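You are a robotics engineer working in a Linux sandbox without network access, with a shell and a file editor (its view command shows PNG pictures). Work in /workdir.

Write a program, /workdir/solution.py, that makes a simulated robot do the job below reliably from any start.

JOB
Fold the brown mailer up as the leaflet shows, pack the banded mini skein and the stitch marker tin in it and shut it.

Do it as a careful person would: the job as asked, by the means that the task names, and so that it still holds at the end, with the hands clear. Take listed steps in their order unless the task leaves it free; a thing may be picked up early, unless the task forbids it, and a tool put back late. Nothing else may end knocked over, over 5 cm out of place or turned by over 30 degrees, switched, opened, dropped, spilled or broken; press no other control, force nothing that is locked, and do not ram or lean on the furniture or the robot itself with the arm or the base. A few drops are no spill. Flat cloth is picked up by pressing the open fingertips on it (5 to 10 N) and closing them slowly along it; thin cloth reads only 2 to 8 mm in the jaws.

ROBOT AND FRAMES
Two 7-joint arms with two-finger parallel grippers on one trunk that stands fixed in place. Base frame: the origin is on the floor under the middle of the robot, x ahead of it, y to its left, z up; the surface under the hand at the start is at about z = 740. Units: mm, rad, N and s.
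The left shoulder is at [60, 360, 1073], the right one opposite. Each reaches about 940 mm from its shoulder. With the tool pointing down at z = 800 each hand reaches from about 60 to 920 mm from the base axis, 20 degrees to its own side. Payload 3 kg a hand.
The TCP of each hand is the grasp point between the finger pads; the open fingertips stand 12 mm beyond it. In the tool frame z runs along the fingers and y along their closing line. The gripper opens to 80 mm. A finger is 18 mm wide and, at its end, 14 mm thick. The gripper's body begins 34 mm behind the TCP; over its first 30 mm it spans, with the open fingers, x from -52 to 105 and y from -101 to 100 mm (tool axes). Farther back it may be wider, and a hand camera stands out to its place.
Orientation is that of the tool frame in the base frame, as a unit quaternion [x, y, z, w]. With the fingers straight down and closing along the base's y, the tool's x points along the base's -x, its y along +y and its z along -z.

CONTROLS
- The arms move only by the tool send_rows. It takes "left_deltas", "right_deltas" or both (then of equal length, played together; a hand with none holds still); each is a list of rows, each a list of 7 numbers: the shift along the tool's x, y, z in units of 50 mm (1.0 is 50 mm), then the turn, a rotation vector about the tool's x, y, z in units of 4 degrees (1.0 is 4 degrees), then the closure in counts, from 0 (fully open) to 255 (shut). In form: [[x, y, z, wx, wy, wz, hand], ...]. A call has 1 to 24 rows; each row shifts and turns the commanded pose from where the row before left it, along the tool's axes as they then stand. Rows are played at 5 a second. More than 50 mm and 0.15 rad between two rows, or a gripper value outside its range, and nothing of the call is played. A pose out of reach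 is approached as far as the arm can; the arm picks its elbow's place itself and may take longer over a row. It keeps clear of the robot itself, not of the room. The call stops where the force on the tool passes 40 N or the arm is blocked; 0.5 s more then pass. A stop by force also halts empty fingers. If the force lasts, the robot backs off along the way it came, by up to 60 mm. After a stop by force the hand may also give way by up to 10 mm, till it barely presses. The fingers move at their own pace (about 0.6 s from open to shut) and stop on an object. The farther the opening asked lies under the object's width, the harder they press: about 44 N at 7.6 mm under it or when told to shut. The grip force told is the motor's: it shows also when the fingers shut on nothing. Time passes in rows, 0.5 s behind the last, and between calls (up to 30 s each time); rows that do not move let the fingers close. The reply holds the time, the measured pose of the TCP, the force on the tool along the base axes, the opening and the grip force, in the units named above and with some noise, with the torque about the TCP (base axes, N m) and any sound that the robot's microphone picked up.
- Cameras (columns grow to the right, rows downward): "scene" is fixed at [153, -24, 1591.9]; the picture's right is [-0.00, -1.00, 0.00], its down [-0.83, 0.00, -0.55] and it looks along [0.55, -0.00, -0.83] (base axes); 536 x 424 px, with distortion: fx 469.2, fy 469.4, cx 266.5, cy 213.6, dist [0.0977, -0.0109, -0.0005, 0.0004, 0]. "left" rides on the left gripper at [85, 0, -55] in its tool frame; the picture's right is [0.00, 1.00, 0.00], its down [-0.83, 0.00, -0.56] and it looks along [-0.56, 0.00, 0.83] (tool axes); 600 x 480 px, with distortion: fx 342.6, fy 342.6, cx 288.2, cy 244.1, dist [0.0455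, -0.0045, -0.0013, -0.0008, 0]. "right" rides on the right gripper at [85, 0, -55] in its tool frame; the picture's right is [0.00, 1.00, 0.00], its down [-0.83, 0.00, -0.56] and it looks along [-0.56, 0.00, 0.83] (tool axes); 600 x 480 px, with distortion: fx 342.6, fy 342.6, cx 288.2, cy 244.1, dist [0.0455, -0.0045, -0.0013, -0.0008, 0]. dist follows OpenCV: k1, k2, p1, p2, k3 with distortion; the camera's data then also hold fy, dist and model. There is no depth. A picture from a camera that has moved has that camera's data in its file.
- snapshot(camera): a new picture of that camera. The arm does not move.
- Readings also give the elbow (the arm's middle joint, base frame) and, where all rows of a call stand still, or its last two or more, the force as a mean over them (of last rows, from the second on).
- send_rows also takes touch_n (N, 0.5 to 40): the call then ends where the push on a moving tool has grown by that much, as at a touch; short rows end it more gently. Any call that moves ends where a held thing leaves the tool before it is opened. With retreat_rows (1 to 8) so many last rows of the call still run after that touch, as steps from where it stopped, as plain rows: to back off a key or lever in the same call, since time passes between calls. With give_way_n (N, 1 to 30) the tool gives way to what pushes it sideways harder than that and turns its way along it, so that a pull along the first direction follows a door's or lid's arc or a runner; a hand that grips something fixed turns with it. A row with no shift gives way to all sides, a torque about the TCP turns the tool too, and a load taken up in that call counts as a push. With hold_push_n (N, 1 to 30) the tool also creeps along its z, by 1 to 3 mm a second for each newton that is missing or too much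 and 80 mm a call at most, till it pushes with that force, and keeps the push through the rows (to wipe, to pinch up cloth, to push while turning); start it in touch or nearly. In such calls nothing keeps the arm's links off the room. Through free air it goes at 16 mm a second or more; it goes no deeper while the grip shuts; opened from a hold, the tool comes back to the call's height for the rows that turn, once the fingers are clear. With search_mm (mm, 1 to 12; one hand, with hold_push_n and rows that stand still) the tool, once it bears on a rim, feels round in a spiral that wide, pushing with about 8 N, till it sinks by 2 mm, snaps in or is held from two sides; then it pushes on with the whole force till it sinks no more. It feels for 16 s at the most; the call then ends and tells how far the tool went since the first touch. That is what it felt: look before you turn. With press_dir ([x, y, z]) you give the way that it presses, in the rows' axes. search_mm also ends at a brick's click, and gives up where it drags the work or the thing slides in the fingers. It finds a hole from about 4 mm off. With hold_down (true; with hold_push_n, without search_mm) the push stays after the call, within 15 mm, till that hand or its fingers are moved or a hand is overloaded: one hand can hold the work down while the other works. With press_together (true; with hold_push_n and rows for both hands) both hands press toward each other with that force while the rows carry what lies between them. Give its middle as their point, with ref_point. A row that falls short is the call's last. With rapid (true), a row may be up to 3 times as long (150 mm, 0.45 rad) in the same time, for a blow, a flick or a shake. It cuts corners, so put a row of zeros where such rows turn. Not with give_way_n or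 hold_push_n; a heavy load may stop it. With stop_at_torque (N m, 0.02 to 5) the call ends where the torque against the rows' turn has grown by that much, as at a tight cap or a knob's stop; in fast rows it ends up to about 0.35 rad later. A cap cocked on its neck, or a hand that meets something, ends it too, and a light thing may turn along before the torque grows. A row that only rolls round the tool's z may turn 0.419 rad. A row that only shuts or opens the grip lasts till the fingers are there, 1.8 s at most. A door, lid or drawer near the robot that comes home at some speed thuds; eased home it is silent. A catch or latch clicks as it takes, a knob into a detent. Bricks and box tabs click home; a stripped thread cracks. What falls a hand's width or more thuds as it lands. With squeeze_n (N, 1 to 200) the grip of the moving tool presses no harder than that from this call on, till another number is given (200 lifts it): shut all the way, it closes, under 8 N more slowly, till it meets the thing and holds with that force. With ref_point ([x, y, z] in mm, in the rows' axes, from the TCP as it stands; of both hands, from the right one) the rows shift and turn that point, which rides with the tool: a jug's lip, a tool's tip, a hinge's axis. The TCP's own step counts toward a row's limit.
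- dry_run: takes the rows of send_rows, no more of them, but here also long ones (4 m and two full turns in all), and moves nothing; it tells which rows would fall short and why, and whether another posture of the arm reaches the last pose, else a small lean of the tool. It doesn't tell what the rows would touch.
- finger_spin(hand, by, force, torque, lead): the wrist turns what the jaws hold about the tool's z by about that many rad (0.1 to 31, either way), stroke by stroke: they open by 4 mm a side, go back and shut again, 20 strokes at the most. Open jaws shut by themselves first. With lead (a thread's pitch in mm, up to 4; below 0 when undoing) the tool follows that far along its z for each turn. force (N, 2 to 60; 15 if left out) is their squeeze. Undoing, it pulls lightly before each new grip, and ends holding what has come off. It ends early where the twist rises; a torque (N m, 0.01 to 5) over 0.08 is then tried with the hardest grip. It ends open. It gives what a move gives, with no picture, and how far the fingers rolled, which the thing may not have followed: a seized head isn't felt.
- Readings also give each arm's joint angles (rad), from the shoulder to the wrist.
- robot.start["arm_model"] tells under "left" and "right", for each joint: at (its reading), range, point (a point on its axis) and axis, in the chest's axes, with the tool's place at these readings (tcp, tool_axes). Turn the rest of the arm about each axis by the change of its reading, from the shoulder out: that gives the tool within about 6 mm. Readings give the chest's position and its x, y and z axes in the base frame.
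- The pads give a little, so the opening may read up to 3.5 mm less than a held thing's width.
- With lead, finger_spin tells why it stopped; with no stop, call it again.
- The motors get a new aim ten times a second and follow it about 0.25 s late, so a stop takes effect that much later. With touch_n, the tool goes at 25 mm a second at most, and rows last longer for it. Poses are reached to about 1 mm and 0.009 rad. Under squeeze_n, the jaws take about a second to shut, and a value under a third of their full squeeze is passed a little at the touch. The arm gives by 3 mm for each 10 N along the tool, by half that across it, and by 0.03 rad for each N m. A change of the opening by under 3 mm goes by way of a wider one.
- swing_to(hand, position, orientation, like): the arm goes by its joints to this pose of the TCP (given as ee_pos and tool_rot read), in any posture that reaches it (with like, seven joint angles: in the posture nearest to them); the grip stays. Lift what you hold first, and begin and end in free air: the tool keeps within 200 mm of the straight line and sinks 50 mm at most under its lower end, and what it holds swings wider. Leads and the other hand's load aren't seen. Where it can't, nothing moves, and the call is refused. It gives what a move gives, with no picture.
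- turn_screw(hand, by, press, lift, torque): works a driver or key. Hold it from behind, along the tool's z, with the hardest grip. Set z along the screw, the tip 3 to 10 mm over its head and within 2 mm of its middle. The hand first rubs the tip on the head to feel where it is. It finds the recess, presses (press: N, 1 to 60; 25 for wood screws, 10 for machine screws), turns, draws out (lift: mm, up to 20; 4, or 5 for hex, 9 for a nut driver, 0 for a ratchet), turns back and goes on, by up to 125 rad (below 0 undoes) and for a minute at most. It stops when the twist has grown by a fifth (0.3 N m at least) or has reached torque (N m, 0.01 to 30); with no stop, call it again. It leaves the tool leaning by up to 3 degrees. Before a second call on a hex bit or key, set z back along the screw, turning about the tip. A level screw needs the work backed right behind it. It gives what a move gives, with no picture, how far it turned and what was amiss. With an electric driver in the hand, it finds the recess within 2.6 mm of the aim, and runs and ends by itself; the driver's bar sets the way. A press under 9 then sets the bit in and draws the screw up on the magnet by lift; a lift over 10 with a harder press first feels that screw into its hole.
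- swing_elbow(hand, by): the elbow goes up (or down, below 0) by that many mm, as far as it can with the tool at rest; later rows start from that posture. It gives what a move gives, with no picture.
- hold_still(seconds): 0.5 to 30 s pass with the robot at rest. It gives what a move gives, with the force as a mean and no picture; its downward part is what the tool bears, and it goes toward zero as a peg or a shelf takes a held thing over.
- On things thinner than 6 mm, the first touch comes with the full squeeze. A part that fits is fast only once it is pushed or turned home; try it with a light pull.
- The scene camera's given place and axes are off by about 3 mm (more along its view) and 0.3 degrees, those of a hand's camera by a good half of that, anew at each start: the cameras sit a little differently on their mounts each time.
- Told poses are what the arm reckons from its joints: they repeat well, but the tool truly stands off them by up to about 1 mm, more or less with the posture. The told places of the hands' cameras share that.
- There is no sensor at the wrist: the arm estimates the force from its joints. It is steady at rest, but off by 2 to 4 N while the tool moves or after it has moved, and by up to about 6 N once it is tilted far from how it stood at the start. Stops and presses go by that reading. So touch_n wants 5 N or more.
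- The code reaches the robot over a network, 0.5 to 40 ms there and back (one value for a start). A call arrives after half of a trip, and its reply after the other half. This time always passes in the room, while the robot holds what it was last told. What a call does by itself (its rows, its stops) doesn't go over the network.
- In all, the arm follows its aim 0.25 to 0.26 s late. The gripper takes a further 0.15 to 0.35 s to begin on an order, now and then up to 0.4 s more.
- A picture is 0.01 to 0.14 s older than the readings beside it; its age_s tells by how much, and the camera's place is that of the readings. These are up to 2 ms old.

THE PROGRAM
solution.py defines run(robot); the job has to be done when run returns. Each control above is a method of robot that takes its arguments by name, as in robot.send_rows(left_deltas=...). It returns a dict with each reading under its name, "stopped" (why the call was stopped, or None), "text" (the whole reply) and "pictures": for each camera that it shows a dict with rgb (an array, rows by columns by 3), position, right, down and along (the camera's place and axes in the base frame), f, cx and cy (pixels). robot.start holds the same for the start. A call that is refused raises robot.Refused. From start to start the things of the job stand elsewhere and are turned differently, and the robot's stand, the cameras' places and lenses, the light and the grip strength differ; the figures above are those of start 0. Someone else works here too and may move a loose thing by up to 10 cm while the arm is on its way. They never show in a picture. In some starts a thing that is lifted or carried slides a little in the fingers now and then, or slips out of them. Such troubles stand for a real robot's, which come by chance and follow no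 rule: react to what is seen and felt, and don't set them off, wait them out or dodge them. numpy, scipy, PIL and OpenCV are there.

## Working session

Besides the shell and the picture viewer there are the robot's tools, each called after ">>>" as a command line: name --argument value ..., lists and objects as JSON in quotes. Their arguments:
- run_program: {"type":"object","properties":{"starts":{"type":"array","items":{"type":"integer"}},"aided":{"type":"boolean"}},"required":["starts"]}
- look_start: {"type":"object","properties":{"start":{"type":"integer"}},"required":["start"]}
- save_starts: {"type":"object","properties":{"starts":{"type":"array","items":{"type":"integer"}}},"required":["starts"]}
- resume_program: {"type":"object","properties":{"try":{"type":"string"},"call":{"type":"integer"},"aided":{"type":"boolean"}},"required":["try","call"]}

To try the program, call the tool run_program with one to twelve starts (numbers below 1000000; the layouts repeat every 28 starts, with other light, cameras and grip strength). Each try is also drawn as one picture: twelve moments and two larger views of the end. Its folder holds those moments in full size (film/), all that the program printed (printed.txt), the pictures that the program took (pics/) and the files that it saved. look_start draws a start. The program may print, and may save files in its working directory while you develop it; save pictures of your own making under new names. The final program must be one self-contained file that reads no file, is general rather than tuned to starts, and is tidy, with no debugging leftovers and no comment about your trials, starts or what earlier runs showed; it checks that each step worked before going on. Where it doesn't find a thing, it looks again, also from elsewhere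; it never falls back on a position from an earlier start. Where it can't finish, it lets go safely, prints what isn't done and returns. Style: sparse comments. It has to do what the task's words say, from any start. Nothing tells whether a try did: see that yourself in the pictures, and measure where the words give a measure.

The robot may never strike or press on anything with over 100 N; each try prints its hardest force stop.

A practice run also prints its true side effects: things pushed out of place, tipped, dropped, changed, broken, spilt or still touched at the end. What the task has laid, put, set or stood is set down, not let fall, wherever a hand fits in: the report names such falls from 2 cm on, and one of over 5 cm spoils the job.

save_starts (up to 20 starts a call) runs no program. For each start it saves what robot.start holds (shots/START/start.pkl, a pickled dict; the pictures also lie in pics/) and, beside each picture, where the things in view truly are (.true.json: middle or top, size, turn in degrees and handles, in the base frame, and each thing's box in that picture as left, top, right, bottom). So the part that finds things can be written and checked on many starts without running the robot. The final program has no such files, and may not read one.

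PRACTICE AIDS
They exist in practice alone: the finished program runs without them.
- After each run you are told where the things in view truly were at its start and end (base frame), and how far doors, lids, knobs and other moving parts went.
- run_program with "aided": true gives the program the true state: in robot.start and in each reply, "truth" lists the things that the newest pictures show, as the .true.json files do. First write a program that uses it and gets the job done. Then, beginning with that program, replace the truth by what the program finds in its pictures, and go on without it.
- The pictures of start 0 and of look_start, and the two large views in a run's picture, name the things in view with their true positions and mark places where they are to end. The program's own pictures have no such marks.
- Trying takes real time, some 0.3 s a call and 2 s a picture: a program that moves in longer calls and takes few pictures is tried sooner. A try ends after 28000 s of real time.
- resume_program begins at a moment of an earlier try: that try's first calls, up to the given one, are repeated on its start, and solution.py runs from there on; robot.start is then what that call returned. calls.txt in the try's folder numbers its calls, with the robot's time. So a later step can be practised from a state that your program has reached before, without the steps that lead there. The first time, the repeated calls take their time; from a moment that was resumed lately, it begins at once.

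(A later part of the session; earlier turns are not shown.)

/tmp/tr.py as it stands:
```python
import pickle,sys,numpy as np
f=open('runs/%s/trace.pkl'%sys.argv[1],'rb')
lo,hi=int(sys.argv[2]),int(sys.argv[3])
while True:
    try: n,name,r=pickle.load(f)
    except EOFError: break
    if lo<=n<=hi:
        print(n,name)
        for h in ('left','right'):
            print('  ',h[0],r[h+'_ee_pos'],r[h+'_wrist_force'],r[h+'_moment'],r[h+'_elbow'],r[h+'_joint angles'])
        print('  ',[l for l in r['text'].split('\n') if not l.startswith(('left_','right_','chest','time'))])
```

>>> run_program --starts '[769362,157928,678058,745035,617272,786197,285532,233621]' --aided false

```text
start 769362: the program ran to its end; ended at 831 s after 407 calls; force stops 2, the hardest at 40 N; side effects: none; picture: runs/079_start769362/film.png
truly, at the start (base frame, mm): brown mailer middle [436.0, -5.0, 741.0], turned -104.0 degrees; banded mini skein middle [365.0, 265.0, 752.0], turned 109.0 degrees; brown mailer inside top [439.0, -6.0, 743.0], turned -104.0 degrees; stitch marker tin middle [548.0, -237.0, 749.0], turned 150.0 degrees; brown mailer left inner wall middle [482.0, 189.0, 741.0], turned to 0.0 degrees (shut 90.0, open 0.0); brown mailer left wall top middle [474.0, 154.0, 741.0], turned to 0.0 degrees (shut 90.0, open 0.0); brown mailer left outer wall middle [465.0, 118.0, 741.0], turned to -0.0 degrees (shut 90.0, open 0.0); brown mailer left back ear middle [546.0, 85.0, 741.0], turned to 0.0 degrees (shut 90.0, open 0.0); brown mailer left front ear middle [379.0, 126.0, 741.0], turned to -0.0 degrees (shut 90.0, open 0.0); brown mailer right back ear middle [492.0, -136.0, 741.0], turned to 0.0 degrees (shut 90.0, open 0.0); brown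 mailer left lid wing middle [629.0, 58.0, 741.0], turned to 0.0 degrees (shut 90.0, open 0.0); brown mailer right lid wing middle [579.0, -150.0, 741.0], turned to 0.0 degrees (shut 90.0, open 0.0); brown mailer right outer wall middle [406.0, -129.0, 741.0], turned to -0.0 degrees (shut 90.0, open 0.0); brown mailer right wall top middle [397.0, -165.0, 741.0], turned to 0.0 degrees (shut 90.0, open 0.0); brown mailer right inner wall middle [389.0, -200.0, 741.0], turned to 0.0 degrees (shut 90.0, open 0.0); brown mailer back wall middle [521.0, -26.0, 741.0], turned to -0.0 degrees (shut 90.0, open 0.0)
truly, at the end (base frame, mm): brown mailer right wall top middle [472.0, -240.0, 809.0], turned to 88.8 degrees (shut 90.0, open 0.0); brown mailer left wall top middle [509.0, -64.0, 808.0], turned to 92.0 degrees (shut 90.0, open 0.0); brown mailer right lid wing middle [478.0, -232.0, 782.0], turned to 93.8 degrees (shut 90.0, open 0.0); brown mailer right outer wall middle [471.0, -244.0, 775.0], turned to 89.6 degrees (shut 90.0, open 0.0); brown mailer left front ear middle [479.0, -58.0, 774.0], turned to 89.5 degrees (shut 90.0, open 0.0); brown mailer right inner wall middle [473.0, -237.0, 776.0], turned to 90.5 degrees (shut 90.0, open 0.0); brown mailer left lid wing middle [511.0, -74.0, 782.0], turned to 92.2 degrees (shut 90.0, open 0.0); brown mailer left outer wall middle [509.0, -60.0, 775.0], turned to 89.6 degrees (shut 90.0, open 0.0); brown mailer left inner wall middle [508.0, -67.0, 775.0], turned to 87.3 degrees (shut 90.0, open 0.0); brown mailer lid middle [493.0, -153.0, 807.0], turned to 93.3 degrees (shut 90.0, open 0.0); brown mailer tuck flap middle [441.0, -142.0, 775.0], turned to 86.1 degrees (shut 90.0, open 0.0); brown mailer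 front wall middle [437.0, -141.0, 775.0], turned to 89.6 degrees (shut 90.0, open 0.0); brown mailer back wall middle [544.0, -163.0, 775.0], turned to 88.6 degrees (shut 90.0, open 0.0); mailer leaflet middle [864.0, 12.0, 873.0], turned -85.0 degrees
truly, parts that move: brown mailer left inner wall turns from 90 (shut) to 0 (open) degrees: 0 at the start, 0 to 97.6 on the way, 87.3 at the end; brown mailer left wall top turns from 90 (shut) to 0 (open) degrees: 0 at the start, -4 to 96.6 on the way, 92 at the end; brown mailer left outer wall turns from 90 (shut) to 0 (open) degrees: -0 at the start, -0 to 90.5 on the way, 89.6 at the end; brown mailer left back ear turns from 90 (shut) to 0 (open) degrees: 0 at the start, 0 to 141.6 on the way, 89.5 at the end; brown mailer left front ear turns from 90 (shut) to 0 (open) degrees: -0 at the start, -38 to 157.5 on the way, 89.5 at the end; brown mailer right back ear turns from 90 (shut) to 0 (open) degrees: 0 at the start, 0 to 140 on the way, 89.5 at the end; brown mailer left lid wing turns from 90 (shut) to 0 (open) degrees: 0 at the start, 0 to 157.6 on the way, 92.2 at the end; brown mailer right lid wing turns from 90 (shut) to 0 (open) degrees: 0 at the start, -1.2 to 159.8 on the way, 93.8 at the end
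Hitch: stopped in row 7 (right hand): the force on the tool passed its limit at 40 N (the readings are from after the stop); the commanded pose is now
Hitch: stopped in row 7 (right hand): the force on the tool passed its limit at 40 N (the readings are from after the stop); the commanded pose is now
Hitch: the tabs did not click
The mailer is folded, packed and shut.

start 157928: the program ran to its end; ended at 778 s after 380 calls; force stops 1, the hardest at 40 N; side effects: none; picture: runs/079_start157928/film.png
truly, at the start (base frame, mm): brown mailer middle [430.0, 338.0, 741.0], turned -91.0 degrees; banded mini skein middle [571.0, 609.0, 752.0], turned 75.0 degrees; brown mailer inside top [434.0, 338.0, 743.0], turned -91.0 degrees; stitch marker tin middle [538.0, 140.0, 749.0], turned -126.0 degrees; brown mailer left inner wall middle [433.0, 538.0, 741.0], turned to 0.0 degrees (shut 90.0, open 0.0); brown mailer left wall top middle [432.0, 502.0, 741.0], turned to 0.0 degrees (shut 90.0, open 0.0); brown mailer left outer wall middle [432.0, 465.0, 741.0], turned to -0.0 degrees (shut 90.0, open 0.0); brown mailer left front ear middle [345.0, 454.0, 741.0], turned to -0.0 degrees (shut 90.0, open 0.0); brown mailer left back ear middle [518.0, 451.0, 741.0], turned to 0.0 degrees (shut 90.0, open 0.0); brown mailer front wall middle [342.0, 340.0, 741.0], turned to 0.0 degrees (shut 90.0, open 0.0); brown mailer left lid wing middle [605.0, 442.0, 741.0], turned to 0.0 degrees (shut 90.0, open 0.0); brown mailer back wall middle [517.0, 337.0, 741.0], turned to -0.0 degrees (shut 90.0, open 0.0); brown mailer right lid wing middle [601.0, 229.0, 741.0], turned to 0.0 degrees (shut 90.0, open 0.0); brown mailer right inner wall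 middle [426.0, 138.0, 741.0], turned to 0.0 degrees (shut 90.0, open 0.0); brown mailer right back ear middle [514.0, 223.0, 741.0], turned to 0.0 degrees (shut 90.0, open 0.0); pink toddler t-shirt middle [430.0, 822.0, 762.0], its own corners (two of the hem, then the upper outer ends) [[486.0, 868.0, 756.0], [483.0, 836.0, 741.0], [427.0, 851.0, 741.0], [484.0, 719.0, 741.0]], the middle of its top edge [396.0, 806.0, 744.0], 23% lying open
truly, at the end (base frame, mm): brown mailer left wall top middle [483.0, 259.0, 809.0], turned to 89.5 degrees (shut 90.0, open 0.0); brown mailer right wall top middle [516.0, 81.0, 809.0], turned to 87.9 degrees (shut 90.0, open 0.0); brown mailer left lid wing middle [487.0, 250.0, 782.0], turned to 92.7 degrees (shut 90.0, open 0.0); brown mailer left outer wall middle [482.0, 262.0, 775.0], turned to 89.6 degrees (shut 90.0, open 0.0); brown mailer left inner wall middle [483.0, 255.0, 776.0], turned to 89.8 degrees (shut 90.0, open 0.0); brown mailer right lid wing middle [517.0, 91.0, 782.0], turned to 92.3 degrees (shut 90.0, open 0.0); brown mailer right outer wall middle [517.0, 78.0, 775.0], turned to 89.6 degrees (shut 90.0, open 0.0); brown mailer right inner wall middle [515.0, 85.0, 776.0], turned to 91.4 degrees (shut 90.0, open 0.0); brown mailer lid middle [501.0, 170.0, 807.0], turned to 92.3 degrees (shut 90.0, open 0.0); brown mailer front wall middle [446.0, 160.0, 775.0], turned to 89.9 degrees (shut 90.0, open 0.0); brown mailer tuck flap middle [450.0, 161.0, 775.0], turned to 87.2 degrees (shut 90.0, open 0.0); brown mailer back wall middle [553.0, 180.0, 775.0], turned to 89.8 degrees (shut 90.0, open 0.0)
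truly, parts that move: brown mailer left inner wall turns from 90 (shut) to 0 (open) degrees: 0 at the start, 0 to 128.2 on the way, 89.8 at the end; brown mailer left wall top turns from 90 (shut) to 0 (open) degrees: 0 at the start, -4.1 to 91.1 on the way, 89.5 at the end; brown mailer left outer wall turns from 90 (shut) to 0 (open) degrees: -0 at the start, -0 to 90.5 on the way, 89.6 at the end; brown mailer left front ear turns from 90 (shut) to 0 (open) degrees: -0 at the start, -39.6 to 157.5 on the way, 89.5 at the end; brown mailer left back ear turns from 90 (shut) to 0 (open) degrees: 0 at the start, 0 to 139.7 on the way, 89.5 at the end; brown mailer front wall turns from 90 (shut) to 0 (open) degrees: 0 at the start, 0 to 151.2 on the way, 89.9 at the end; brown mailer left lid wing turns from 90 (shut) to 0 (open) degrees: 0 at the start, -1.1 to 158.2 on the way, 92.7 at the end; brown mailer back wall turns from 90 (shut) to 0 (open) degrees: -0 at the start, -0 to 132.5 on the way, 89.8 at the end
The mailer is folded, packed and shut.

start 678058: the program ran to its end; ended at 847 s after 419 calls; force stops 0; side effects: banded mini skein was let fall 3 cm into its place; picture: runs/079_start678058/film.png
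truly, at the start (base frame, mm): brown mailer middle [411.0, 291.0, 741.0], turned -53.0 degrees; banded mini skein middle [412.0, 589.0, 752.0], turned -20.0 degrees; brown mailer inside top [414.0, 294.0, 743.0], turned -53.0 degrees; stitch marker tin middle [389.0, 12.0, 749.0], turned 51.0 degrees; brown mailer right inner wall middle [531.0, 132.0, 741.0], turned to 0.0 degrees (shut 90.0, open 0.0); brown mailer right wall top middle [509.0, 160.0, 741.0], turned to 0.0 degrees (shut 90.0, open 0.0); brown mailer right front ear middle [411.0, 149.0, 741.0], turned to -0.0 degrees (shut 90.0, open 0.0); brown mailer right outer wall middle [487.0, 190.0, 741.0], turned to -0.0 degrees (shut 90.0, open 0.0); brown mailer right back ear middle [548.0, 252.0, 741.0], turned to 0.0 degrees (shut 90.0, open 0.0); brown mailer left back ear middle [411.0, 434.0, 741.0], turned to 0.0 degrees (shut 90.0, open 0.0); brown mailer left lid wing middle [485.0, 481.0, 741.0], turned to 0.0 degrees (shut 90.0, open 0.0); brown mailer left inner wall middle [290.0, 451.0, 741.0], turned to 0.0 degrees (shut 90.0, open 0.0); brown mailer front wall middle [341.0, 239.0, 741.0], turned to 0.0 degrees (shut 90.0, open 0.0); brown mailer left wall top middle [312.0, 422.0, 741.0], turned to 0.0 degrees (shut 90.0, open 0.0); brown mailer left outer wall middle [334.0, 393.0, 741.0], turned to -0.0 degrees (shut 90.0, open 0.0); mailer leaflet middle [792.0, 218.0, 873.0], turned -91.0 degrees
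truly, at the end (base frame, mm): brown mailer left wall top middle [475.0, 261.0, 809.0], turned to 89.8 degrees (shut 90.0, open 0.0); brown mailer right wall top middle [512.0, 84.0, 809.0], turned to 87.3 degrees (shut 90.0, open 0.0); brown mailer left lid wing middle [480.0, 252.0, 782.0], turned to 92.5 degrees (shut 90.0, open 0.0); brown mailer left outer wall middle [475.0, 264.0, 775.0], turned to 89.6 degrees (shut 90.0, open 0.0); brown mailer left inner wall middle [476.0, 257.0, 776.0], turned to 89.6 degrees (shut 90.0, open 0.0); brown mailer right lid wing middle [513.0, 94.0, 782.0], turned to 92.8 degrees (shut 90.0, open 0.0); brown mailer right outer wall middle [512.0, 81.0, 775.0], turned to 89.6 degrees (shut 90.0, open 0.0); brown mailer right inner wall middle [511.0, 88.0, 776.0], turned to 92.0 degrees (shut 90.0, open 0.0); brown mailer lid middle [495.0, 173.0, 807.0], turned to 92.3 degrees (shut 90.0, open 0.0); brown mailer tuck flap middle [444.0, 162.0, 775.0], turned to 87.3 degrees (shut 90.0, open 0.0); brown mailer front wall middle [440.0, 162.0, 775.0], turned to 89.8 degrees (shut 90.0, open 0.0); brown mailer back wall middle [547.0, 183.0, 775.0], turned to 89.7 degrees (shut 90.0, open 0.0)
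truly, parts that move: brown mailer right inner wall turns from 90 (shut) to 0 (open) degrees: 0 at the start, 0 to 128.1 on the way, 92 at the end; brown mailer right wall top turns from 90 (shut) to 0 (open) degrees: 0 at the start, -4.1 to 89.6 on the way, 87.3 at the end; brown mailer right front ear turns from 90 (shut) to 0 (open) degrees: -0 at the start, -44.5 to 158.2 on the way, 89.5 at the end; brown mailer right outer wall turns from 90 (shut) to 0 (open) degrees: -0 at the start, -0.1 to 90.5 on the way, 89.6 at the end; brown mailer right back ear turns from 90 (shut) to 0 (open) degrees: 0 at the start, -1.1 to 141 on the way, 89.5 at the end; brown mailer left back ear turns from 90 (shut) to 0 (open) degrees: 0 at the start, -1.1 to 138.2 on the way, 89.5 at the end; brown mailer left lid wing turns from 90 (shut) to 0 (open) degrees: 0 at the start, -1.1 to 157.8 on the way, 92.5 at the end; brown mailer left inner wall turns from 90 (shut) to 0 (open) degrees: 0 at the start, 0 to 111.1 on the way, 89.6 at the end
Hitch: the blank did not follow the hands
Hitch: stopped in row 16 (left hand): the arm was blocked; the commanded pose is now the measured one
The mailer is folded, packed and shut.

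start 745035: the program ran to its end; ended at 761 s after 368 calls; force stops 0; side effects: none; picture: runs/079_start745035/film.png
truly, at the start (base frame, mm): brown mailer middle [601.0, -38.0, 741.0], turned -19.0 degrees; banded mini skein middle [780.0, 256.0, 752.0], turned -46.0 degrees; brown mailer inside top [602.0, -34.0, 743.0], turned -19.0 degrees; brown mailer tuck flap middle [684.0, 204.0, 741.0], turned to -0.0 degrees (shut 90.0, open 0.0); brown mailer lid middle [657.0, 126.0, 741.0], turned to -0.0 degrees (shut 90.0, open 0.0); brown mailer front wall middle [573.0, -120.0, 741.0], turned to 0.0 degrees (shut 90.0, open 0.0); brown mailer right front ear middle [681.0, -156.0, 741.0], turned to -0.0 degrees (shut 90.0, open 0.0); brown mailer left lid wing middle [556.0, 161.0, 741.0], turned to 0.0 degrees (shut 90.0, open 0.0); brown mailer right lid wing middle [758.0, 92.0, 741.0], turned to 0.0 degrees (shut 90.0, open 0.0); brown mailer back wall middle [629.0, 45.0, 741.0], turned to -0.0 degrees (shut 90.0, open 0.0); mailer leaflet middle [848.0, -350.0, 873.0], turned -133.0 degrees; brown mailer left front ear middle [465.0, -82.0, 741.0], turned to -0.0 degrees (shut 90.0, open 0.0); brown mailer right outer wall middle [721.0, -79.0, 741.0], turned to -0.0 degrees (shut 90.0, open 0.0); brown mailer left back ear middle [521.0, 81.0, 741.0], turned to 0.0 degrees (shut 90.0, open 0.0); brown mailer right back ear middle [737.0, 7.0, 741.0], turned to 0.0 degrees (shut 90.0, open 0.0); brown mailer right wall top middle [756.0, -91.0, 741.0], turned to 0.0 degrees (shut 90.0, open 0.0)
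truly, at the end (base frame, mm): brown mailer right wall top middle [480.0, -242.0, 809.0], turned to 88.8 degrees (shut 90.0, open 0.0); brown mailer left wall top middle [510.0, -65.0, 809.0], turned to 90.1 degrees (shut 90.0, open 0.0); brown mailer right lid wing middle [484.0, -234.0, 782.0], turned to 91.9 degrees (shut 90.0, open 0.0); brown mailer right outer wall middle [479.0, -246.0, 775.0], turned to 89.6 degrees (shut 90.0, open 0.0); brown mailer right inner wall middle [480.0, -239.0, 776.0], turned to 90.6 degrees (shut 90.0, open 0.0); brown mailer left lid wing middle [511.0, -73.0, 782.0], turned to 89.8 degrees (shut 90.0, open 0.0); brown mailer left outer wall middle [511.0, -61.0, 775.0], turned to 89.6 degrees (shut 90.0, open 0.0); brown mailer left inner wall middle [509.0, -68.0, 776.0], turned to 89.3 degrees (shut 90.0, open 0.0); brown mailer lid middle [496.0, -154.0, 807.0], turned to 91.8 degrees (shut 90.0, open 0.0); brown mailer tuck flap middle [445.0, -145.0, 775.0], turned to 87.8 degrees (shut 90.0, open 0.0); brown mailer front wall middle [441.0, -144.0, 775.0], turned to 89.7 degrees (shut 90.0, open 0.0); brown mailer back wall middle [548.0, -163.0, 775.0], turned to 90.1 degrees (shut 90.0, open 0.0)
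truly, parts that move: brown mailer tuck flap turns from 90 (shut) to 0 (open) degrees: -0 at the start, -9.8 to 115.4 on the way, 87.8 at the end; brown mailer lid turns from 90 (shut) to 0 (open) degrees: -0 at the start, -13.6 to 91.8 on the way, 91.8 at the end; brown mailer front wall turns from 90 (shut) to 0 (open) degrees: 0 at the start, 0 to 149.4 on the way, 89.7 at the end; brown mailer right front ear turns from 90 (shut) to 0 (open) degrees: -0 at the start, -31.7 to 157.6 on the way, 89.5 at the end; brown mailer left lid wing turns from 90 (shut) to 0 (open) degrees: 0 at the start, 0 to 160.3 on the way, 89.8 at the end; brown mailer right lid wing turns from 90 (shut) to 0 (open) degrees: 0 at the start, -1.4 to 158.7 on the way, 91.9 at the end; brown mailer back wall turns from 90 (shut) to 0 (open) degrees: -0 at the start, -0 to 132.4 on the way, 90.1 at the end; brown mailer left front ear turns from 90 (shut) to 0 (open) degrees: -0 at the start, -31.7 to 158.2 on the way, 89.5 at the end
The mailer is folded, packed and shut.

start 617272: the program ran to its end; ended at 777 s after 379 calls; force stops 0; side effects: none; picture: runs/079_start617272/film.png
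truly, at the start (base frame, mm): brown mailer middle [485.0, 24.0, 741.0], turned -131.0 degrees; banded mini skein middle [382.0, 272.0, 752.0], turned 139.0 degrees; brown mailer inside top [488.0, 21.0, 743.0], turned -131.0 degrees; stitch marker tin middle [431.0, -263.0, 749.0], turned -127.0 degrees; brown mailer right lid wing middle [547.0, -170.0, 741.0], turned to 0.0 degrees (shut 90.0, open 0.0); brown mailer tuck flap middle [679.0, -143.0, 741.0], turned to -0.0 degrees (shut 90.0, open 0.0); brown mailer lid middle [616.0, -89.0, 741.0], turned to -0.0 degrees (shut 90.0, open 0.0); brown mailer right back ear middle [476.0, -119.0, 741.0], turned to 0.0 degrees (shut 90.0, open 0.0); brown mailer back wall middle [551.0, -33.0, 741.0], turned to -0.0 degrees (shut 90.0, open 0.0); brown mailer left lid wing middle [686.0, -8.0, 741.0], turned to 0.0 degrees (shut 90.0, open 0.0); brown mailer left inner wall middle [615.0, 176.0, 741.0], turned to 0.0 degrees (shut 90.0, open 0.0); brown mailer right outer wall middle [402.0, -73.0, 741.0], turned to -0.0 degrees (shut 90.0, open 0.0); brown mailer right wall top middle [378.0, -101.0, 741.0], turned to 0.0 degrees (shut 90.0, open 0.0); folded toddler t-shirt middle [655.0, 561.0, 770.0], turned -89.0 degrees; brown mailer right inner wall middle [355.0, -128.0, 741.0], turned to 0.0 degrees (shut 90.0, open 0.0); brown mailer left wall top middle [591.0, 148.0, 741.0], turned to 0.0 degrees (shut 90.0, open 0.0)
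truly, at the end (base frame, mm): brown mailer right wall top middle [476.0, -162.0, 809.0], turned to 87.9 degrees (shut 90.0, open 0.0); brown mailer left wall top middle [513.0, 15.0, 809.0], turned to 89.8 degrees (shut 90.0, open 0.0); brown mailer right lid wing middle [481.0, -153.0, 782.0], turned to 92.4 degrees (shut 90.0, open 0.0); brown mailer right outer wall middle [475.0, -165.0, 775.0], turned to 89.6 degrees (shut 90.0, open 0.0); brown mailer right inner wall middle [476.0, -158.0, 776.0], turned to 91.5 degrees (shut 90.0, open 0.0); brown mailer left lid wing middle [514.0, 5.0, 782.0], turned to 92.8 degrees (shut 90.0, open 0.0); brown mailer left outer wall middle [513.0, 18.0, 775.0], turned to 89.6 degrees (shut 90.0, open 0.0); brown mailer left inner wall middle [512.0, 11.0, 776.0], turned to 89.6 degrees (shut 90.0, open 0.0); brown mailer lid middle [496.0, -74.0, 807.0], turned to 92.6 degrees (shut 90.0, open 0.0); brown mailer tuck flap middle [445.0, -63.0, 775.0], turned to 86.8 degrees (shut 90.0, open 0.0); brown mailer front wall middle [441.0, -62.0, 775.0], turned to 89.8 degrees (shut 90.0, open 0.0); brown mailer back wall middle [547.0, -85.0, 775.0], turned to 89.3 degrees (shut 90.0, open 0.0); mailer leaflet middle [857.0, 48.0, 873.0], turned -90.0 degrees
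truly, parts that move: brown mailer right lid wing turns from 90 (shut) to 0 (open) degrees: 0 at the start, -1.4 to 159.1 on the way, 92.4 at the end; brown mailer tuck flap turns from 90 (shut) to 0 (open) degrees: -0 at the start, -9.6 to 116.1 on the way, 86.8 at the end; brown mailer lid turns from 90 (shut) to 0 (open) degrees: -0 at the start, -14.9 to 92.6 on the way, 92.6 at the end; brown mailer right back ear turns from 90 (shut) to 0 (open) degrees: 0 at the start, 0 to 139.9 on the way, 89.5 at the end; brown mailer back wall turns from 90 (shut) to 0 (open) degrees: -0 at the start, -0 to 133.6 on the way, 89.3 at the end; brown mailer left lid wing turns from 90 (shut) to 0 (open) degrees: 0 at the start, 0 to 158.4 on the way, 92.8 at the end; brown mailer left inner wall turns from 90 (shut) to 0 (open) degrees: 0 at the start, 0 to 105.8 on the way, 89.6 at the end; brown mailer right outer wall turns from 90 (shut) to 0 (open) degrees: -0 at the start, -0 to 90.5 on the way, 89.6 at the end
Hitch: stopped in row 2 (right hand): the held thing left the tool; the commanded pose is now the measured one
The mailer is folded, packed and shut.

start 786197: the program ran to its end; ended at 894 s after 439 calls; force stops 0; side effects: none; picture: runs/079_start786197/film.png
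truly, at the start (base frame, mm): brown mailer middle [685.0, 53.0, 741.0], turned 100.0 degrees; banded mini skein middle [837.0, 222.0, 752.0], turned 70.0 degrees; brown mailer inside top [681.0, 52.0, 743.0], turned 100.0 degrees; stitch marker tin middle [406.0, -172.0, 749.0], turned 131.0 degrees; brown mailer left lid wing middle [534.0, -84.0, 741.0], turned to 0.0 degrees (shut 90.0, open 0.0); brown mailer right inner wall middle [649.0, 249.0, 741.0], turned to 0.0 degrees (shut 90.0, open 0.0); brown mailer left back ear middle [621.0, -75.0, 741.0], turned to 0.0 degrees (shut 90.0, open 0.0); brown mailer right wall top middle [655.0, 214.0, 741.0], turned to 0.0 degrees (shut 90.0, open 0.0); brown mailer right back ear middle [580.0, 149.0, 741.0], turned to 0.0 degrees (shut 90.0, open 0.0); brown mailer right outer wall middle [662.0, 178.0, 741.0], turned to -0.0 degrees (shut 90.0, open 0.0); brown mailer lid middle [514.0, 21.0, 741.0], turned to -0.0 degrees (shut 90.0, open 0.0); brown mailer tuck flap middle [433.0, 7.0, 741.0], turned to -0.0 degrees (shut 90.0, open 0.0); brown mailer left inner wall middle [721.0, -144.0, 741.0], turned to 0.0 degrees (shut 90.0, open 0.0); brown mailer left wall top middle [714.0, -109.0, 741.0], turned to 0.0 degrees (shut 90.0, open 0.0); brown mailer right lid wing middle [495.0, 126.0, 741.0], turned to 0.0 degrees (shut 90.0, open 0.0); brown mailer left outer wall middle [708.0, -72.0, 741.0], turned to -0.0 degrees (shut 90.0, open 0.0)
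truly, at the end (base frame, mm): brown mailer right wall top middle [486.0, -240.0, 809.0], turned to 90.1 degrees (shut 90.0, open 0.0); brown mailer left wall top middle [520.0, -62.0, 809.0], turned to 86.9 degrees (shut 90.0, open 0.0); brown mailer right lid wing middle [491.0, -231.0, 782.0], turned to 91.6 degrees (shut 90.0, open 0.0); brown mailer right outer wall middle [485.0, -243.0, 775.0], turned to 89.6 degrees (shut 90.0, open 0.0); brown mailer left lid wing middle [521.0, -72.0, 782.0], turned to 93.3 degrees (shut 90.0, open 0.0); brown mailer left outer wall middle [521.0, -59.0, 775.0], turned to 89.6 degrees (shut 90.0, open 0.0); brown mailer right inner wall middle [487.0, -236.0, 776.0], turned to 89.3 degrees (shut 90.0, open 0.0); brown mailer left inner wall middle [519.0, -66.0, 776.0], turned to 92.5 degrees (shut 90.0, open 0.0); brown mailer lid middle [505.0, -151.0, 807.0], turned to 92.3 degrees (shut 90.0, open 0.0); brown mailer front wall middle [450.0, -141.0, 775.0], turned to 89.5 degrees (shut 90.0, open 0.0); brown mailer tuck flap middle [453.0, -141.0, 775.0], turned to 87.2 degrees (shut 90.0, open 0.0); brown mailer back wall middle [556.0, -161.0, 775.0], turned to 89.6 degrees (shut 90.0, open 0.0)
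truly, parts that move: brown mailer left lid wing turns from 90 (shut) to 0 (open) degrees: 0 at the start, 0 to 159.5 on the way, 93.3 at the end; brown mailer right inner wall turns from 90 (shut) to 0 (open) degrees: 0 at the start, 0 to 103.2 on the way, 89.3 at the end; brown mailer left back ear turns from 90 (shut) to 0 (open) degrees: 0 at the start, 0 to 144.7 on the way, 89.5 at the end; brown mailer right wall top turns from 90 (shut) to 0 (open) degrees: 0 at the start, -4 to 94.4 on the way, 90.1 at the end; brown mailer right back ear turns from 90 (shut) to 0 (open) degrees: 0 at the start, 0 to 141.4 on the way, 89.5 at the end; brown mailer right outer wall turns from 90 (shut) to 0 (open) degrees: -0 at the start, -0 to 90.5 on the way, 89.6 at the end; brown mailer lid turns from 90 (shut) to 0 (open) degrees: -0 at the start, -14.5 to 92.3 on the way, 92.3 at the end; brown mailer tuck flap turns from 90 (shut) to 0 (open) degrees: -0 at the start, -10 to 116.9 on the way, 87.2 at the end
Hitch: the tin was moved
Hitch: the tin is no longer there
The mailer is folded, packed and shut.

start 285532: the program ran to its end; ended at 753 s after 362 calls; force stops 1, the hardest at 40 N; side effects: none; picture: runs/079_start285532/film.png
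truly, at the start (base frame, mm): brown mailer middle [601.0, -8.0, 741.0], turned -145.0 degrees; banded mini skein middle [797.0, 259.0, 752.0], turned 124.0 degrees; brown mailer inside top [603.0, -11.0, 743.0], turned -145.0 degrees; stitch marker tin middle [421.0, -228.0, 749.0], turned -130.0 degrees; brown mailer right lid wing middle [611.0, -211.0, 741.0], turned to 0.0 degrees (shut 90.0, open 0.0); brown mailer right back ear middle [556.0, -143.0, 741.0], turned to 0.0 degrees (shut 90.0, open 0.0); brown mailer right wall top middle [466.0, -101.0, 741.0], turned to 0.0 degrees (shut 90.0, open 0.0); brown mailer right outer wall middle [496.0, -80.0, 741.0], turned to -0.0 degrees (shut 90.0, open 0.0); brown mailer right inner wall middle [436.0, -122.0, 741.0], turned to 0.0 degrees (shut 90.0, open 0.0); brown mailer lid middle [699.0, -151.0, 741.0], turned to -0.0 degrees (shut 90.0, open 0.0); brown mailer back wall middle [650.0, -80.0, 741.0], turned to -0.0 degrees (shut 90.0, open 0.0); brown mailer tuck flap middle [746.0, -218.0, 741.0], turned to -0.0 degrees (shut 90.0, open 0.0); brown mailer right front ear middle [458.0, -2.0, 741.0], turned to -0.0 degrees (shut 90.0, open 0.0); brown mailer left lid wing middle [787.0, -90.0, 741.0], turned to 0.0 degrees (shut 90.0, open 0.0); brown mailer front wall middle [551.0, 64.0, 741.0], turned to 0.0 degrees (shut 90.0, open 0.0); brown mailer left back ear middle [743.0, -14.0, 741.0], turned to 0.0 degrees (shut 90.0, open 0.0)
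truly, at the end (base frame, mm): brown mailer right wall top middle [484.0, -240.0, 809.0], turned to 90.3 degrees (shut 90.0, open 0.0); brown mailer left wall top middle [515.0, -63.0, 809.0], turned to 89.8 degrees (shut 90.0, open 0.0); brown mailer right lid wing middle [488.0, -232.0, 782.0], turned to 92.5 degrees (shut 90.0, open 0.0); brown mailer right outer wall middle [483.0, -244.0, 775.0], turned to 89.6 degrees (shut 90.0, open 0.0); brown mailer left lid wing middle [516.0, -72.0, 782.0], turned to 91.9 degrees (shut 90.0, open 0.0); brown mailer right inner wall middle [484.0, -237.0, 776.0], turned to 89.1 degrees (shut 90.0, open 0.0); brown mailer left outer wall middle [515.0, -59.0, 775.0], turned to 89.6 degrees (shut 90.0, open 0.0); brown mailer left inner wall middle [514.0, -66.0, 776.0], turned to 89.6 degrees (shut 90.0, open 0.0); brown mailer lid middle [501.0, -152.0, 807.0], turned to 92.2 degrees (shut 90.0, open 0.0); brown mailer tuck flap middle [450.0, -143.0, 775.0], turned to 87.3 degrees (shut 90.0, open 0.0); brown mailer front wall middle [446.0, -142.0, 775.0], turned to 89.7 degrees (shut 90.0, open 0.0); brown mailer back wall middle [553.0, -161.0, 775.0], turned to 89.5 degrees (shut 90.0, open 0.0)
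truly, parts that move: brown mailer right lid wing turns from 90 (shut) to 0 (open) degrees: 0 at the start, -0.4 to 157.8 on the way, 92.5 at the end; brown mailer right back ear turns from 90 (shut) to 0 (open) degrees: 0 at the start, -1.8 to 140.1 on the way, 89.5 at the end; brown mailer right wall top turns from 90 (shut) to 0 (open) degrees: 0 at the start, -3.9 to 97.9 on the way, 90.3 at the end; brown mailer right outer wall turns from 90 (shut) to 0 (open) degrees: -0 at the start, -0 to 90.9 on the way, 89.6 at the end; brown mailer right inner wall turns from 90 (shut) to 0 (open) degrees: 0 at the start, 0 to 102.6 on the way, 89.1 at the end; brown mailer lid turns from 90 (shut) to 0 (open) degrees: -0 at the start, -18.9 to 92.2 on the way, 92.2 at the end; brown mailer back wall turns from 90 (shut) to 0 (open) degrees: -0 at the start, -0.1 to 135.9 on the way, 89.5 at the end; brown mailer tuck flap turns from 90 (shut) to 0 (open) degrees: -0 at the start, -11 to 116.9 on the way, 87.3 at the end
The mailer is folded, packed and shut.

start 233621: the program ran to its end; ended at 808 s after 403 calls; force stops 0; side effects: banded mini skein was let fall 3 cm into its place; picture: runs/079_start233621/film.png
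truly, at the start (base frame, mm): brown mailer middle [562.0, -142.0, 741.0], turned -156.0 degrees; banded mini skein middle [847.0, 31.0, 752.0], turned -63.0 degrees; brown mailer inside top [564.0, -146.0, 743.0], turned -156.0 degrees; stitch marker tin middle [314.0, -255.0, 749.0], turned 8.0 degrees; brown mailer right back ear middle [494.0, -268.0, 741.0], turned to 0.0 degrees (shut 90.0, open 0.0); brown mailer right inner wall middle [380.0, -225.0, 741.0], turned to 0.0 degrees (shut 90.0, open 0.0); brown mailer right wall top middle [413.0, -210.0, 741.0], turned to 0.0 degrees (shut 90.0, open 0.0); brown mailer right lid wing middle [536.0, -344.0, 741.0], turned to 0.0 degrees (shut 90.0, open 0.0); brown mailer right outer wall middle [446.0, -194.0, 741.0], turned to -0.0 degrees (shut 90.0, open 0.0); brown mailer back wall middle [598.0, -222.0, 741.0], turned to -0.0 degrees (shut 90.0, open 0.0); brown mailer right front ear middle [423.0, -111.0, 741.0], turned to -0.0 degrees (shut 90.0, open 0.0); brown mailer lid middle [633.0, -300.0, 741.0], turned to -0.0 degrees (shut 90.0, open 0.0); brown mailer tuck flap middle [667.0, -375.0, 741.0], turned to -0.0 degrees (shut 90.0, open 0.0); brown mailer front wall middle [526.0, -63.0, 741.0], turned to 0.0 degrees (shut 90.0, open 0.0); brown mailer left back ear middle [701.0, -174.0, 741.0], turned to 0.0 degrees (shut 90.0, open 0.0); brown mailer left lid wing middle [731.0, -256.0, 741.0], turned to 0.0 degrees (shut 90.0, open 0.0)
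truly, at the end (base frame, mm): brown mailer right wall top middle [486.0, -244.0, 809.0], turned to 89.2 degrees (shut 90.0, open 0.0); brown mailer left wall top middle [518.0, -66.0, 809.0], turned to 88.4 degrees (shut 90.0, open 0.0); brown mailer right lid wing middle [489.0, -235.0, 782.0], turned to 91.4 degrees (shut 90.0, open 0.0); brown mailer right outer wall middle [485.0, -247.0, 775.0], turned to 89.6 degrees (shut 90.0, open 0.0); brown mailer left lid wing middle [518.0, -75.0, 782.0], turned to 91.3 degrees (shut 90.0, open 0.0); brown mailer right inner wall middle [486.0, -240.0, 776.0], turned to 90.2 degrees (shut 90.0, open 0.0); brown mailer left outer wall middle [518.0, -63.0, 775.0], turned to 89.6 degrees (shut 90.0, open 0.0); brown mailer left inner wall middle [517.0, -70.0, 776.0], turned to 91.0 degrees (shut 90.0, open 0.0); brown mailer lid middle [502.0, -155.0, 807.0], turned to 91.1 degrees (shut 90.0, open 0.0); brown mailer front wall middle [448.0, -145.0, 775.0], turned to 89.5 degrees (shut 90.0, open 0.0); brown mailer tuck flap middle [451.0, -146.0, 775.0], turned to 88.6 degrees (shut 90.0, open 0.0); brown mailer back wall middle [554.0, -164.0, 775.0], turned to 90.9 degrees (shut 90.0, open 0.0)
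truly, parts that move: brown mailer right back ear turns from 90 (shut) to 0 (open) degrees: 0 at the start, 0 to 138.8 on the way, 89.5 at the end; brown mailer right inner wall turns from 90 (shut) to 0 (open) degrees: 0 at the start, 0 to 110 on the way, 90.2 at the end; brown mailer right wall top turns from 90 (shut) to 0 (open) degrees: 0 at the start, -4.2 to 90.8 on the way, 89.2 at the end; brown mailer right lid wing turns from 90 (shut) to 0 (open) degrees: 0 at the start, -0.5 to 156.7 on the way, 91.4 at the end; brown mailer right outer wall turns from 90 (shut) to 0 (open) degrees: -0 at the start, -0 to 90.5 on the way, 89.6 at the end; brown mailer back wall turns from 90 (shut) to 0 (open) degrees: -0 at the start, -0 to 133.3 on the way, 90.9 at the end; brown mailer right front ear turns from 90 (shut) to 0 (open) degrees: -0 at the start, -35.6 to 157.2 on the way, 89.5 at the end; brown mailer lid turns from 90 (shut) to 0 (open) degrees: -0 at the start, -15 to 91.1 on the way, 91.1 at the end
Hitch: stopped in row 10 (left hand): the held thing left the tool; the commanded pose is now the measured one
The mailer is folded, packed and shut.
```

```bash
cd /workdir; for s in 769362 678058; do echo "=== $s"; grep -v DRIFT runs/079_start$s/log.txt | grep -B9 -A5 "Hitch" | cut -c1-190; done
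```

```text
=== 769362
40 71s cage l(465 -16 61.4)w0.0 r(644 -379 60.2)w0.0  
41 74s stand l(527 1 270.5)w79.9 r(390 -371 269.3)w79.9  
LOOK  x 473 y -190 yaw -113
47 80s bring l(684 -73 229.4)w79.9 r(538 -423 229.4)w79.9  
50 85s bring l(583 -30 150.7)w79.9 r(436 -381 150.8)w79.9  
CAL [array([ 0.8,  0.9, -2.3,  0.9, -2.2,  2.1]), array([ 1.3,  1.7,  2.8,  1. ,  2.9, -2. ])] {}
STEP 0 lifting the front and back after call 52
53 88s start_walls l(404 6 121.0)w0.0 r(674 -358 120.8)w0.0  
54 89s buckle l(356 -105 61.3)w0.0 r(760 -284 63.3)w1.7  stopped in row 7 (right hand): the force on the tool passed its limit at 40 N (the readings are from after the stop); the commande
Hitch: stopped in row 7 (right hand): the force on the tool passed its limit at 40 N (the readings are from after the stop); the commanded pose is now the measured one
55 91s let_go l(357 -105 62.4)w24.1  
56 92s let_go r(760 -284 63.3)w24.1  
57 95s let_go l(357 -105 279.6)w24.1  
59 100s let_go r(759 -284 277.9)w24.1  
60 103s stand l(518 7 270.7)w79.9 r(393 -369 269.7)w79.9  
LOOK  x 474 y -188 yaw -113 front -2 tuck 2
66 110s start_walls l(403 5 120.0)w0.0 r(673 -359 120.6)w0.0  
67 112s buckle l(357 -108 57.1)w0.0 r(761 -284 57.8)w0.0  stopped in row 7 (right hand): the force on the tool passed its limit at 40 N (the readings are from after the stop); the commande
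Hitch: stopped in row 7 (right hand): the force on the tool passed its limit at 40 N (the readings are from after the stop); the commanded pose is now the measured one
68 113s let_go l(357 -108 57.7)w24.1  
69 115s let_go r(760 -283 58.4)w24.1  
70 118s let_go l(356 -107 278.9)w24.1  
72 123s let_go r(761 -282 278.8)w24.1  
74 128s stand l(518 7 270.2)w79.9 r(395 -370 270.2)w79.9  
--
269 525s lock l(506 -59 24.0)F(-1 3 13)w9.2  
270 527s lock l(506 -59 24.0)F(-0 3 13)w9.5  
271 532s lock l(507 -60 23.8)F(-4 5 30)w9.5  
272 533s lock l(507 -60 24.0)F(3 1 9)w9.5  
273 534s lock l(506 -59 24.0)F(4 0 8)w9.2  
274 537s lock l(506 -60 24.0)F(1 3 12)w9.2  
275 538s lock l(506 -60 24.0)F(1 3 11)w9.5  
276 543s lock l(507 -61 23.8)F(-5 5 28)w9.5  
277 544s lock l(506 -60 24.0)F(4 -0 8)w9.5  
Hitch: the tabs did not click
278 546s let_go l(506 -60 24.1)w33.7  
279 548s let_go r(454 -227 79.2)w24.1  
280 552s let_go l(506 -59 276.2)w33.7  
282 556s let_go r(423 -254 280.5)w24.1  
283 559s stand l(459 45 270.7)w79.9 r(406 -327 270.0)w79.6  
=== 678058
43 71s feel_table l(541 515 0.4)w0.0  touch
44 72s feel_table l(541 515 1.3)w0.0  
45 73s cage l(541 515 1.4)w0.0 r(442 122 1.5)w0.0  
46 74s cage l(542 507 1.8)w0.0 r(443 130 1.4)w0.0  
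47 79s cage l(494 420 3.1)w0.0 r(396 43 2.0)w0.0  
48 82s cage l(539 377 3.0)F(1 1 6)w0.0 r(334 46 0.8)w0.0  
49 84s cage l(539 384 58.3)w0.0 r(329 36 59.8)w0.0  
50 86s stand l(366 409 267.5)w79.9 r(491 68 269.6)w79.7  
LOOK  x 370 y -228 yaw -114
Hitch: the blank did not follow the hands
56 92s let_go r(491 69 269.5)w79.7  
57 93s let_go l(366 410 267.7)w79.9  
58 97s overview l(691 331 379.0)w79.9 r(690 -171 379.2)w79.7  
62 101s overview l(410 400 381.4)w79.9 r(410 -169 380.6)w79.7  
66 107s stand l(434 425 290.2)w79.9 r(434 -427 289.7)w79.7  
--
385 776s bend_hinge l(453 222 155.1)w2.9  
386 777s drop_tuck l(453 222 155.2)w43.9  
387 778s drop_tuck l(435 330 155.1)w43.9  
389 784s drop_tuck l(460 396 199.0)w43.9  
390 787s drop_tuck l(459 406 169.9)w43.9  
391 790s stand l(402 344 269.4)w79.9 r(463 -28 270.5)w79.7  
LOOK  x 498 y -169 yaw -98 lid 30 left wing 92
STEP 11 shutting the lid after call 395
396 797s tuck_in l(570 208 127.8)w76.1 r(454 100 196.7)w0.0  the left wrist leant on something, up to 12 N stopped in row 16 (left hand): the arm was blocked; the commanded pose is now the m
Hitch: stopped in row 16 (left hand): the arm was blocked; the commanded pose is now the measured one
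397 799s let_go r(455 98 198.9)w24.0  
398 800s let_go l(570 207 128.2)w79.9  
399 802s let_go r(426 93 280.6)w24.0  
401 805s let_go l(618 215 152.9)w79.9  left hand out of reach, approached as far as the arm can: row 5 (row 5: the arm is stretched; short by 15.0 mm and 0.0 rad) the left wrist leant on som
402 806s let_go l(618 215 152.3)w79.9  left hand out of reach, approached as far as the arm can: row 1 (row 1: the arm is stretched; short by 14.0 mm and 0.0 rad)
```

```bash
cd /workdir; for s in 617272 233621 786197; do echo "=== $s"; grep -v DRIFT runs/079_start$s/log.txt | grep -B6 -A3 "Hitch" | cut -c1-150; done; cat dev/mont.py; ls runs/079_start769362/pics | head -5;  ls runs/079_start769362/pics | wc -l; sed -n 1,5p runs/079_start769362/calls.txt
```

```text
=== 617272
9 16s take r(430 -265 59.8)w80.0  
11 17s take r(432 -264 35.3)w62.1  
12 19s take r(432 -264 4.7)w62.1  
13 22s take r(432 -264 4.8)w46.4  
ASTRAY tin 3
15 24s take r(433 -264 20.4)w12.2  stopped in row 2 (right hand): the held thing left the tool; the commanded pose is now the measured one
Hitch: stopped in row 2 (right hand): the held thing left the tool; the commanded pose is now the measured one
16 25s let_go l(304 651 290.0)w80.0  
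17 26s let_go r(433 -264 20.4)w24.1  
18 30s let_go r(433 -265 277.4)w24.1  
=== 233621
286 561s take l(713 99 39.0)w61.8  
287 564s take l(713 99 8.9)w61.8  
288 566s take l(713 99 9.0)w46.1  
ASTRAY tin 0
290 567s take l(713 99 24.0)w46.1  
291 570s pack l(668 101 164.8)w0.0  heard: thud stopped in row 10 (left hand): the held thing left the tool; the commanded pose is now the measured on
Hitch: stopped in row 10 (left hand): the held thing left the tool; the commanded pose is now the measured one
292 571s let_go l(670 100 164.5)w24.1  
293 572s let_go r(304 -651 289.7)w79.8  
294 574s let_go l(669 100 276.9)w24.1  
=== 786197
289 579s pack l(441 31 268.8)w41.1  
291 584s stand l(464 45 270.5)w79.9 r(407 -326 270.4)w79.9  
LOOK  x 504 y -151 yaw -98
STEP 8 packing the tin after call 295
296 592s stand l(304 651 289.2)w79.9  
298 597s take r(630 -414 64.6)w79.9  
Hitch: the tin was moved
300 598s let_go l(304 651 290.1)w79.9  
301 598s let_go r(630 -414 64.2)w79.9  
302 602s let_go r(630 -414 277.6)w79.9  
303 607s stand l(466 46 269.2)w79.9 r(408 -326 269.2)w79.9  
LOOK  x 504 y -151 yaw -98
309 616s stand l(304 651 289.1)w79.9  
311 620s take r(623 -393 64.9)w79.9  
Hitch: the tin is no longer there
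313 622s let_go l(304 651 290.2)w79.9  
314 622s let_go r(623 -393 64.1)w79.9  
315 626s let_go r(622 -393 277.7)w79.9  
import sys,glob
from PIL import Image,ImageDraw
out=sys.argv[1]; n=int(sys.argv[2]); fs=sys.argv[3:]
ims=[Image.open(f).convert('RGB') for f in fs]
w=max(i.width for i in ims);h=max(i.height for i in ims)
im=Image.new('RGB',(w*n,h*((len(ims)+n-1)//n)))
for k,i in enumerate(ims):
    ImageDraw.Draw(i).text((3,3),fs[k].split('/')[-1],fill=(255,255,0))
    im.paste(i,(w*(k%n),h*(k//n)))
im.save(out)
000_left.json
000_left.png
000_right.json
000_right.png
000_scene.json
102
1 2.5 s send_rows
2 2.5 s snapshot
3 2.6 s snapshot
4 5.3 s send_rows
5 5.4 s snapshot
```

```bash
cd /workdir; grep -v DRIFT runs/079_start769362/log.txt | sed -n '/^74 /,/^STEP 1/p;/^25[0-9] /p;/^26[0-8] /p' | cut -c1-170; grep -E "^(39[6-9]|40[0-9]|41[0-9]) " runs/079_start678058/log.txt | cut -c1-260; python3 /tmp/tr.py 079_start678058 396 396;  python3 /tmp/tr.py 079_start678058 401 401; python3 /tmp/tr.py 079_start769362 54 54
```

```text
74 128s stand l(518 7 270.2)w79.9 r(395 -370 270.2)w79.9  
LOOK  x 474 y -188 yaw -113 front -2 tuck 2
80 134s start_walls l(404 6 119.8)w0.0 r(673 -359 119.6)w0.0  
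81 137s buckle l(355 -109 3.7)w0.0 r(762 -281 4.2)w0.0  
82 140s feel_table l(356 -109 0.9)w0.0  touch
83 141s feel_table l(355 -109 2.2)w0.0  
84 143s feel_table r(763 -281 1.2)w0.0  touch
85 144s feel_table r(763 -282 3.6)w0.0  
86 147s buckle l(364 -112 0.7)F(-6 3 3)w0.0 r(755 -279 2.5)F(7 -1 -1)w0.0  
87 151s buckle l(356 -109 6.1)w0.0  
88 154s buckle l(368 -115 6.2)F(-10 4 5)w0.0 r(756 -279 3.1)F(10 -3 -1)w0.0  
89 158s buckle r(763 -281 6.2)w0.0  
90 159s buckle l(353 -108 44.5)w0.0 r(766 -283 44.9)w0.0  
91 163s stand l(518 7 270.4)w79.9 r(394 -370 268.3)w79.9  
LOOK  x 478 y -190 yaw -113 front 19 tuck 24
STEP 1 folding the front and back after call 96
250 485s roll_side r(454 -227 109.8)w30.6  
251 487s roll_side r(454 -227 79.6)w0.0  
252 489s roll_side l(505 -71 36.9)w33.0  
253 491s roll_side l(505 -68 30.8)w26.9  
254 492s roll_side l(507 -61 31.3)w9.2  heard: click, click
255 493s lock l(507 -61 31.3)F(-1 1 8)w9.2  
256 494s lock l(507 -61 31.2)F(1 1 6)w9.5  
257 499s lock l(508 -62 24.0)F(-6 5 29)w9.9  
258 501s lock l(508 -61 24.1)F(2 1 10)w9.5  
259 502s lock l(508 -61 24.1)F(2 0 10)w9.2  
260 505s lock l(506 -60 24.0)F(-0 2 10)w9.2  
261 506s lock l(506 -60 24.0)F(-0 3 11)w9.5  
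262 511s lock l(507 -60 23.8)F(-4 6 29)w9.5  
263 512s lock l(507 -61 24.0)F(2 2 11)w9.5  
264 514s lock l(506 -61 24.0)F(-3 3 14)w9.2  
265 514s lock l(506 -61 24.0)F(-0 2 13)w9.5  
266 520s lock l(506 -61 24.0)F(-4 5 31)w9.5  
267 521s lock l(506 -61 24.2)F(1 -0 11)w9.5  
268 522s lock l(506 -61 24.2)F(0 -1 13)w9.2  
396 797s tuck_in l(570 208 127.8)w76.1 r(454 100 196.7)w0.0  the left wrist leant on something, up to 12 N stopped in row 16 (left hand): the arm was blocked; the commanded pose is now the measured one
397 799s let_go r(455 98 198.9)w24.0  
398 800s let_go l(570 207 128.2)w79.9  
399 802s let_go r(426 93 280.6)w24.0  
401 805s let_go l(618 215 152.9)w79.9  left hand out of reach, approached as far as the arm can: row 5 (row 5: the arm is stretched; short by 15.0 mm and 0.0 rad) the left wrist leant on something, up to 4 N
402 806s let_go l(618 215 152.3)w79.9  left hand out of reach, approached as far as the arm can: row 1 (row 1: the arm is stretched; short by 14.0 mm and 0.0 rad)
403 809s stand l(404 346 269.7)w79.9 r(460 -26 270.9)w79.9  
408 816s tuck_in l(534 200 92.5)w76.1 r(460 149 178.0)w0.0  
409 821s tuck_in l(526 199 86.6)w76.3 r(460 149 101.8)w0.0  
410 823s tuck_in l(519 197 78.8)w76.3 r(449 147 73.4)w0.0  
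411 825s tuck_in r(421 6 150.0)w0.0  
412 830s tuck_in l(513 197 62.9)w76.1  
414 842s tuck_in l(576 207 135.9)w76.1  
415 845s stand l(405 346 269.5)w79.9 r(460 -27 270.4)w79.7  
396 send_rows
   l [580.7, 209.5, 873.0] [3.9, 1.2, -3.6] [0.11, 0.31, -0.01] [369.0, 346.1, 1178.0] [-0.03, 0.998, 0.286, 1.187, 0.15, 2.042, -1.161]
   r [449.4, 99.0, 947.6] [-0.7, 0.9, -0.3] [-0.26, -0.1, -0.02] [158.0, -246.1, 1363.0] [0.833, 0.223, 0.049, 2.206, -0.686, 0.476, 1.307]
   ["left joints allow a turn about the tool's z of: [3.142, -3.491]", "right joints allow a turn about the tool's z of: [0.873, -5.061]", 'the left wrist leant on something, up to 12 N', 'stops so far: 1', 'stopped in row 16 (left hand): the arm was blocked; the commanded pose is now the measured one']
401 send_rows
   l [629.1, 216.2, 898.1] [2.7, 0.1, -3.2] [0.17, 0.43, -0.06] [384.0, 323.0, 1067.0] [0.031, 1.347, 0.326, 0.471, 0.117, 2.398, -1.086]
   r [420.1, 92.3, 1031.6] [-0.7, -0.2, 1.3] [-0.1, 0.03, -0.14] [113.0, -288.0, 1387.1] [0.84, 0.023, 0.105, 2.239, -0.536, 0.637, 1.19]
   ['left hand out of reach, approached as far as the arm can: row 5 (row 5: the arm is stretched; short by 15.0 mm and 0.0 rad)', "left joints allow a turn about the tool's z of: [2.618, -3.316]", 'the left wrist leant on something, up to 4 N', 'stops so far: 1']
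54 send_rows
   l [356.5, -105.5, 813.3] [0.3, -1.4, 0.6] [-0.02, -0.18, -0.01] [201.1, 198.1, 1319.9] [0.771, 0.464, 0.218, 2.196, -0.202, 0.51, 0.717]
   r [760.0, -284.0, 815.3] [2.0, -0.5, -0.3] [-0.15, 0.09, -0.11] [345.9, -355.1, 1231.1] [-0.03, 0.813, 0.166, 1.539, -0.164, 0.81, 0.576]
   ["left joints allow a turn about the tool's z of: [4.887, -2.094]", "right joints allow a turn about the tool's z of: [1.92, -4.538]", 'stops so far: 1, the hardest at 40 N', 'stopped in row 7 (right hand): the force on the tool passed its limit at 40 N (the readings are from after the stop); the commanded pose is now the measured one']
```

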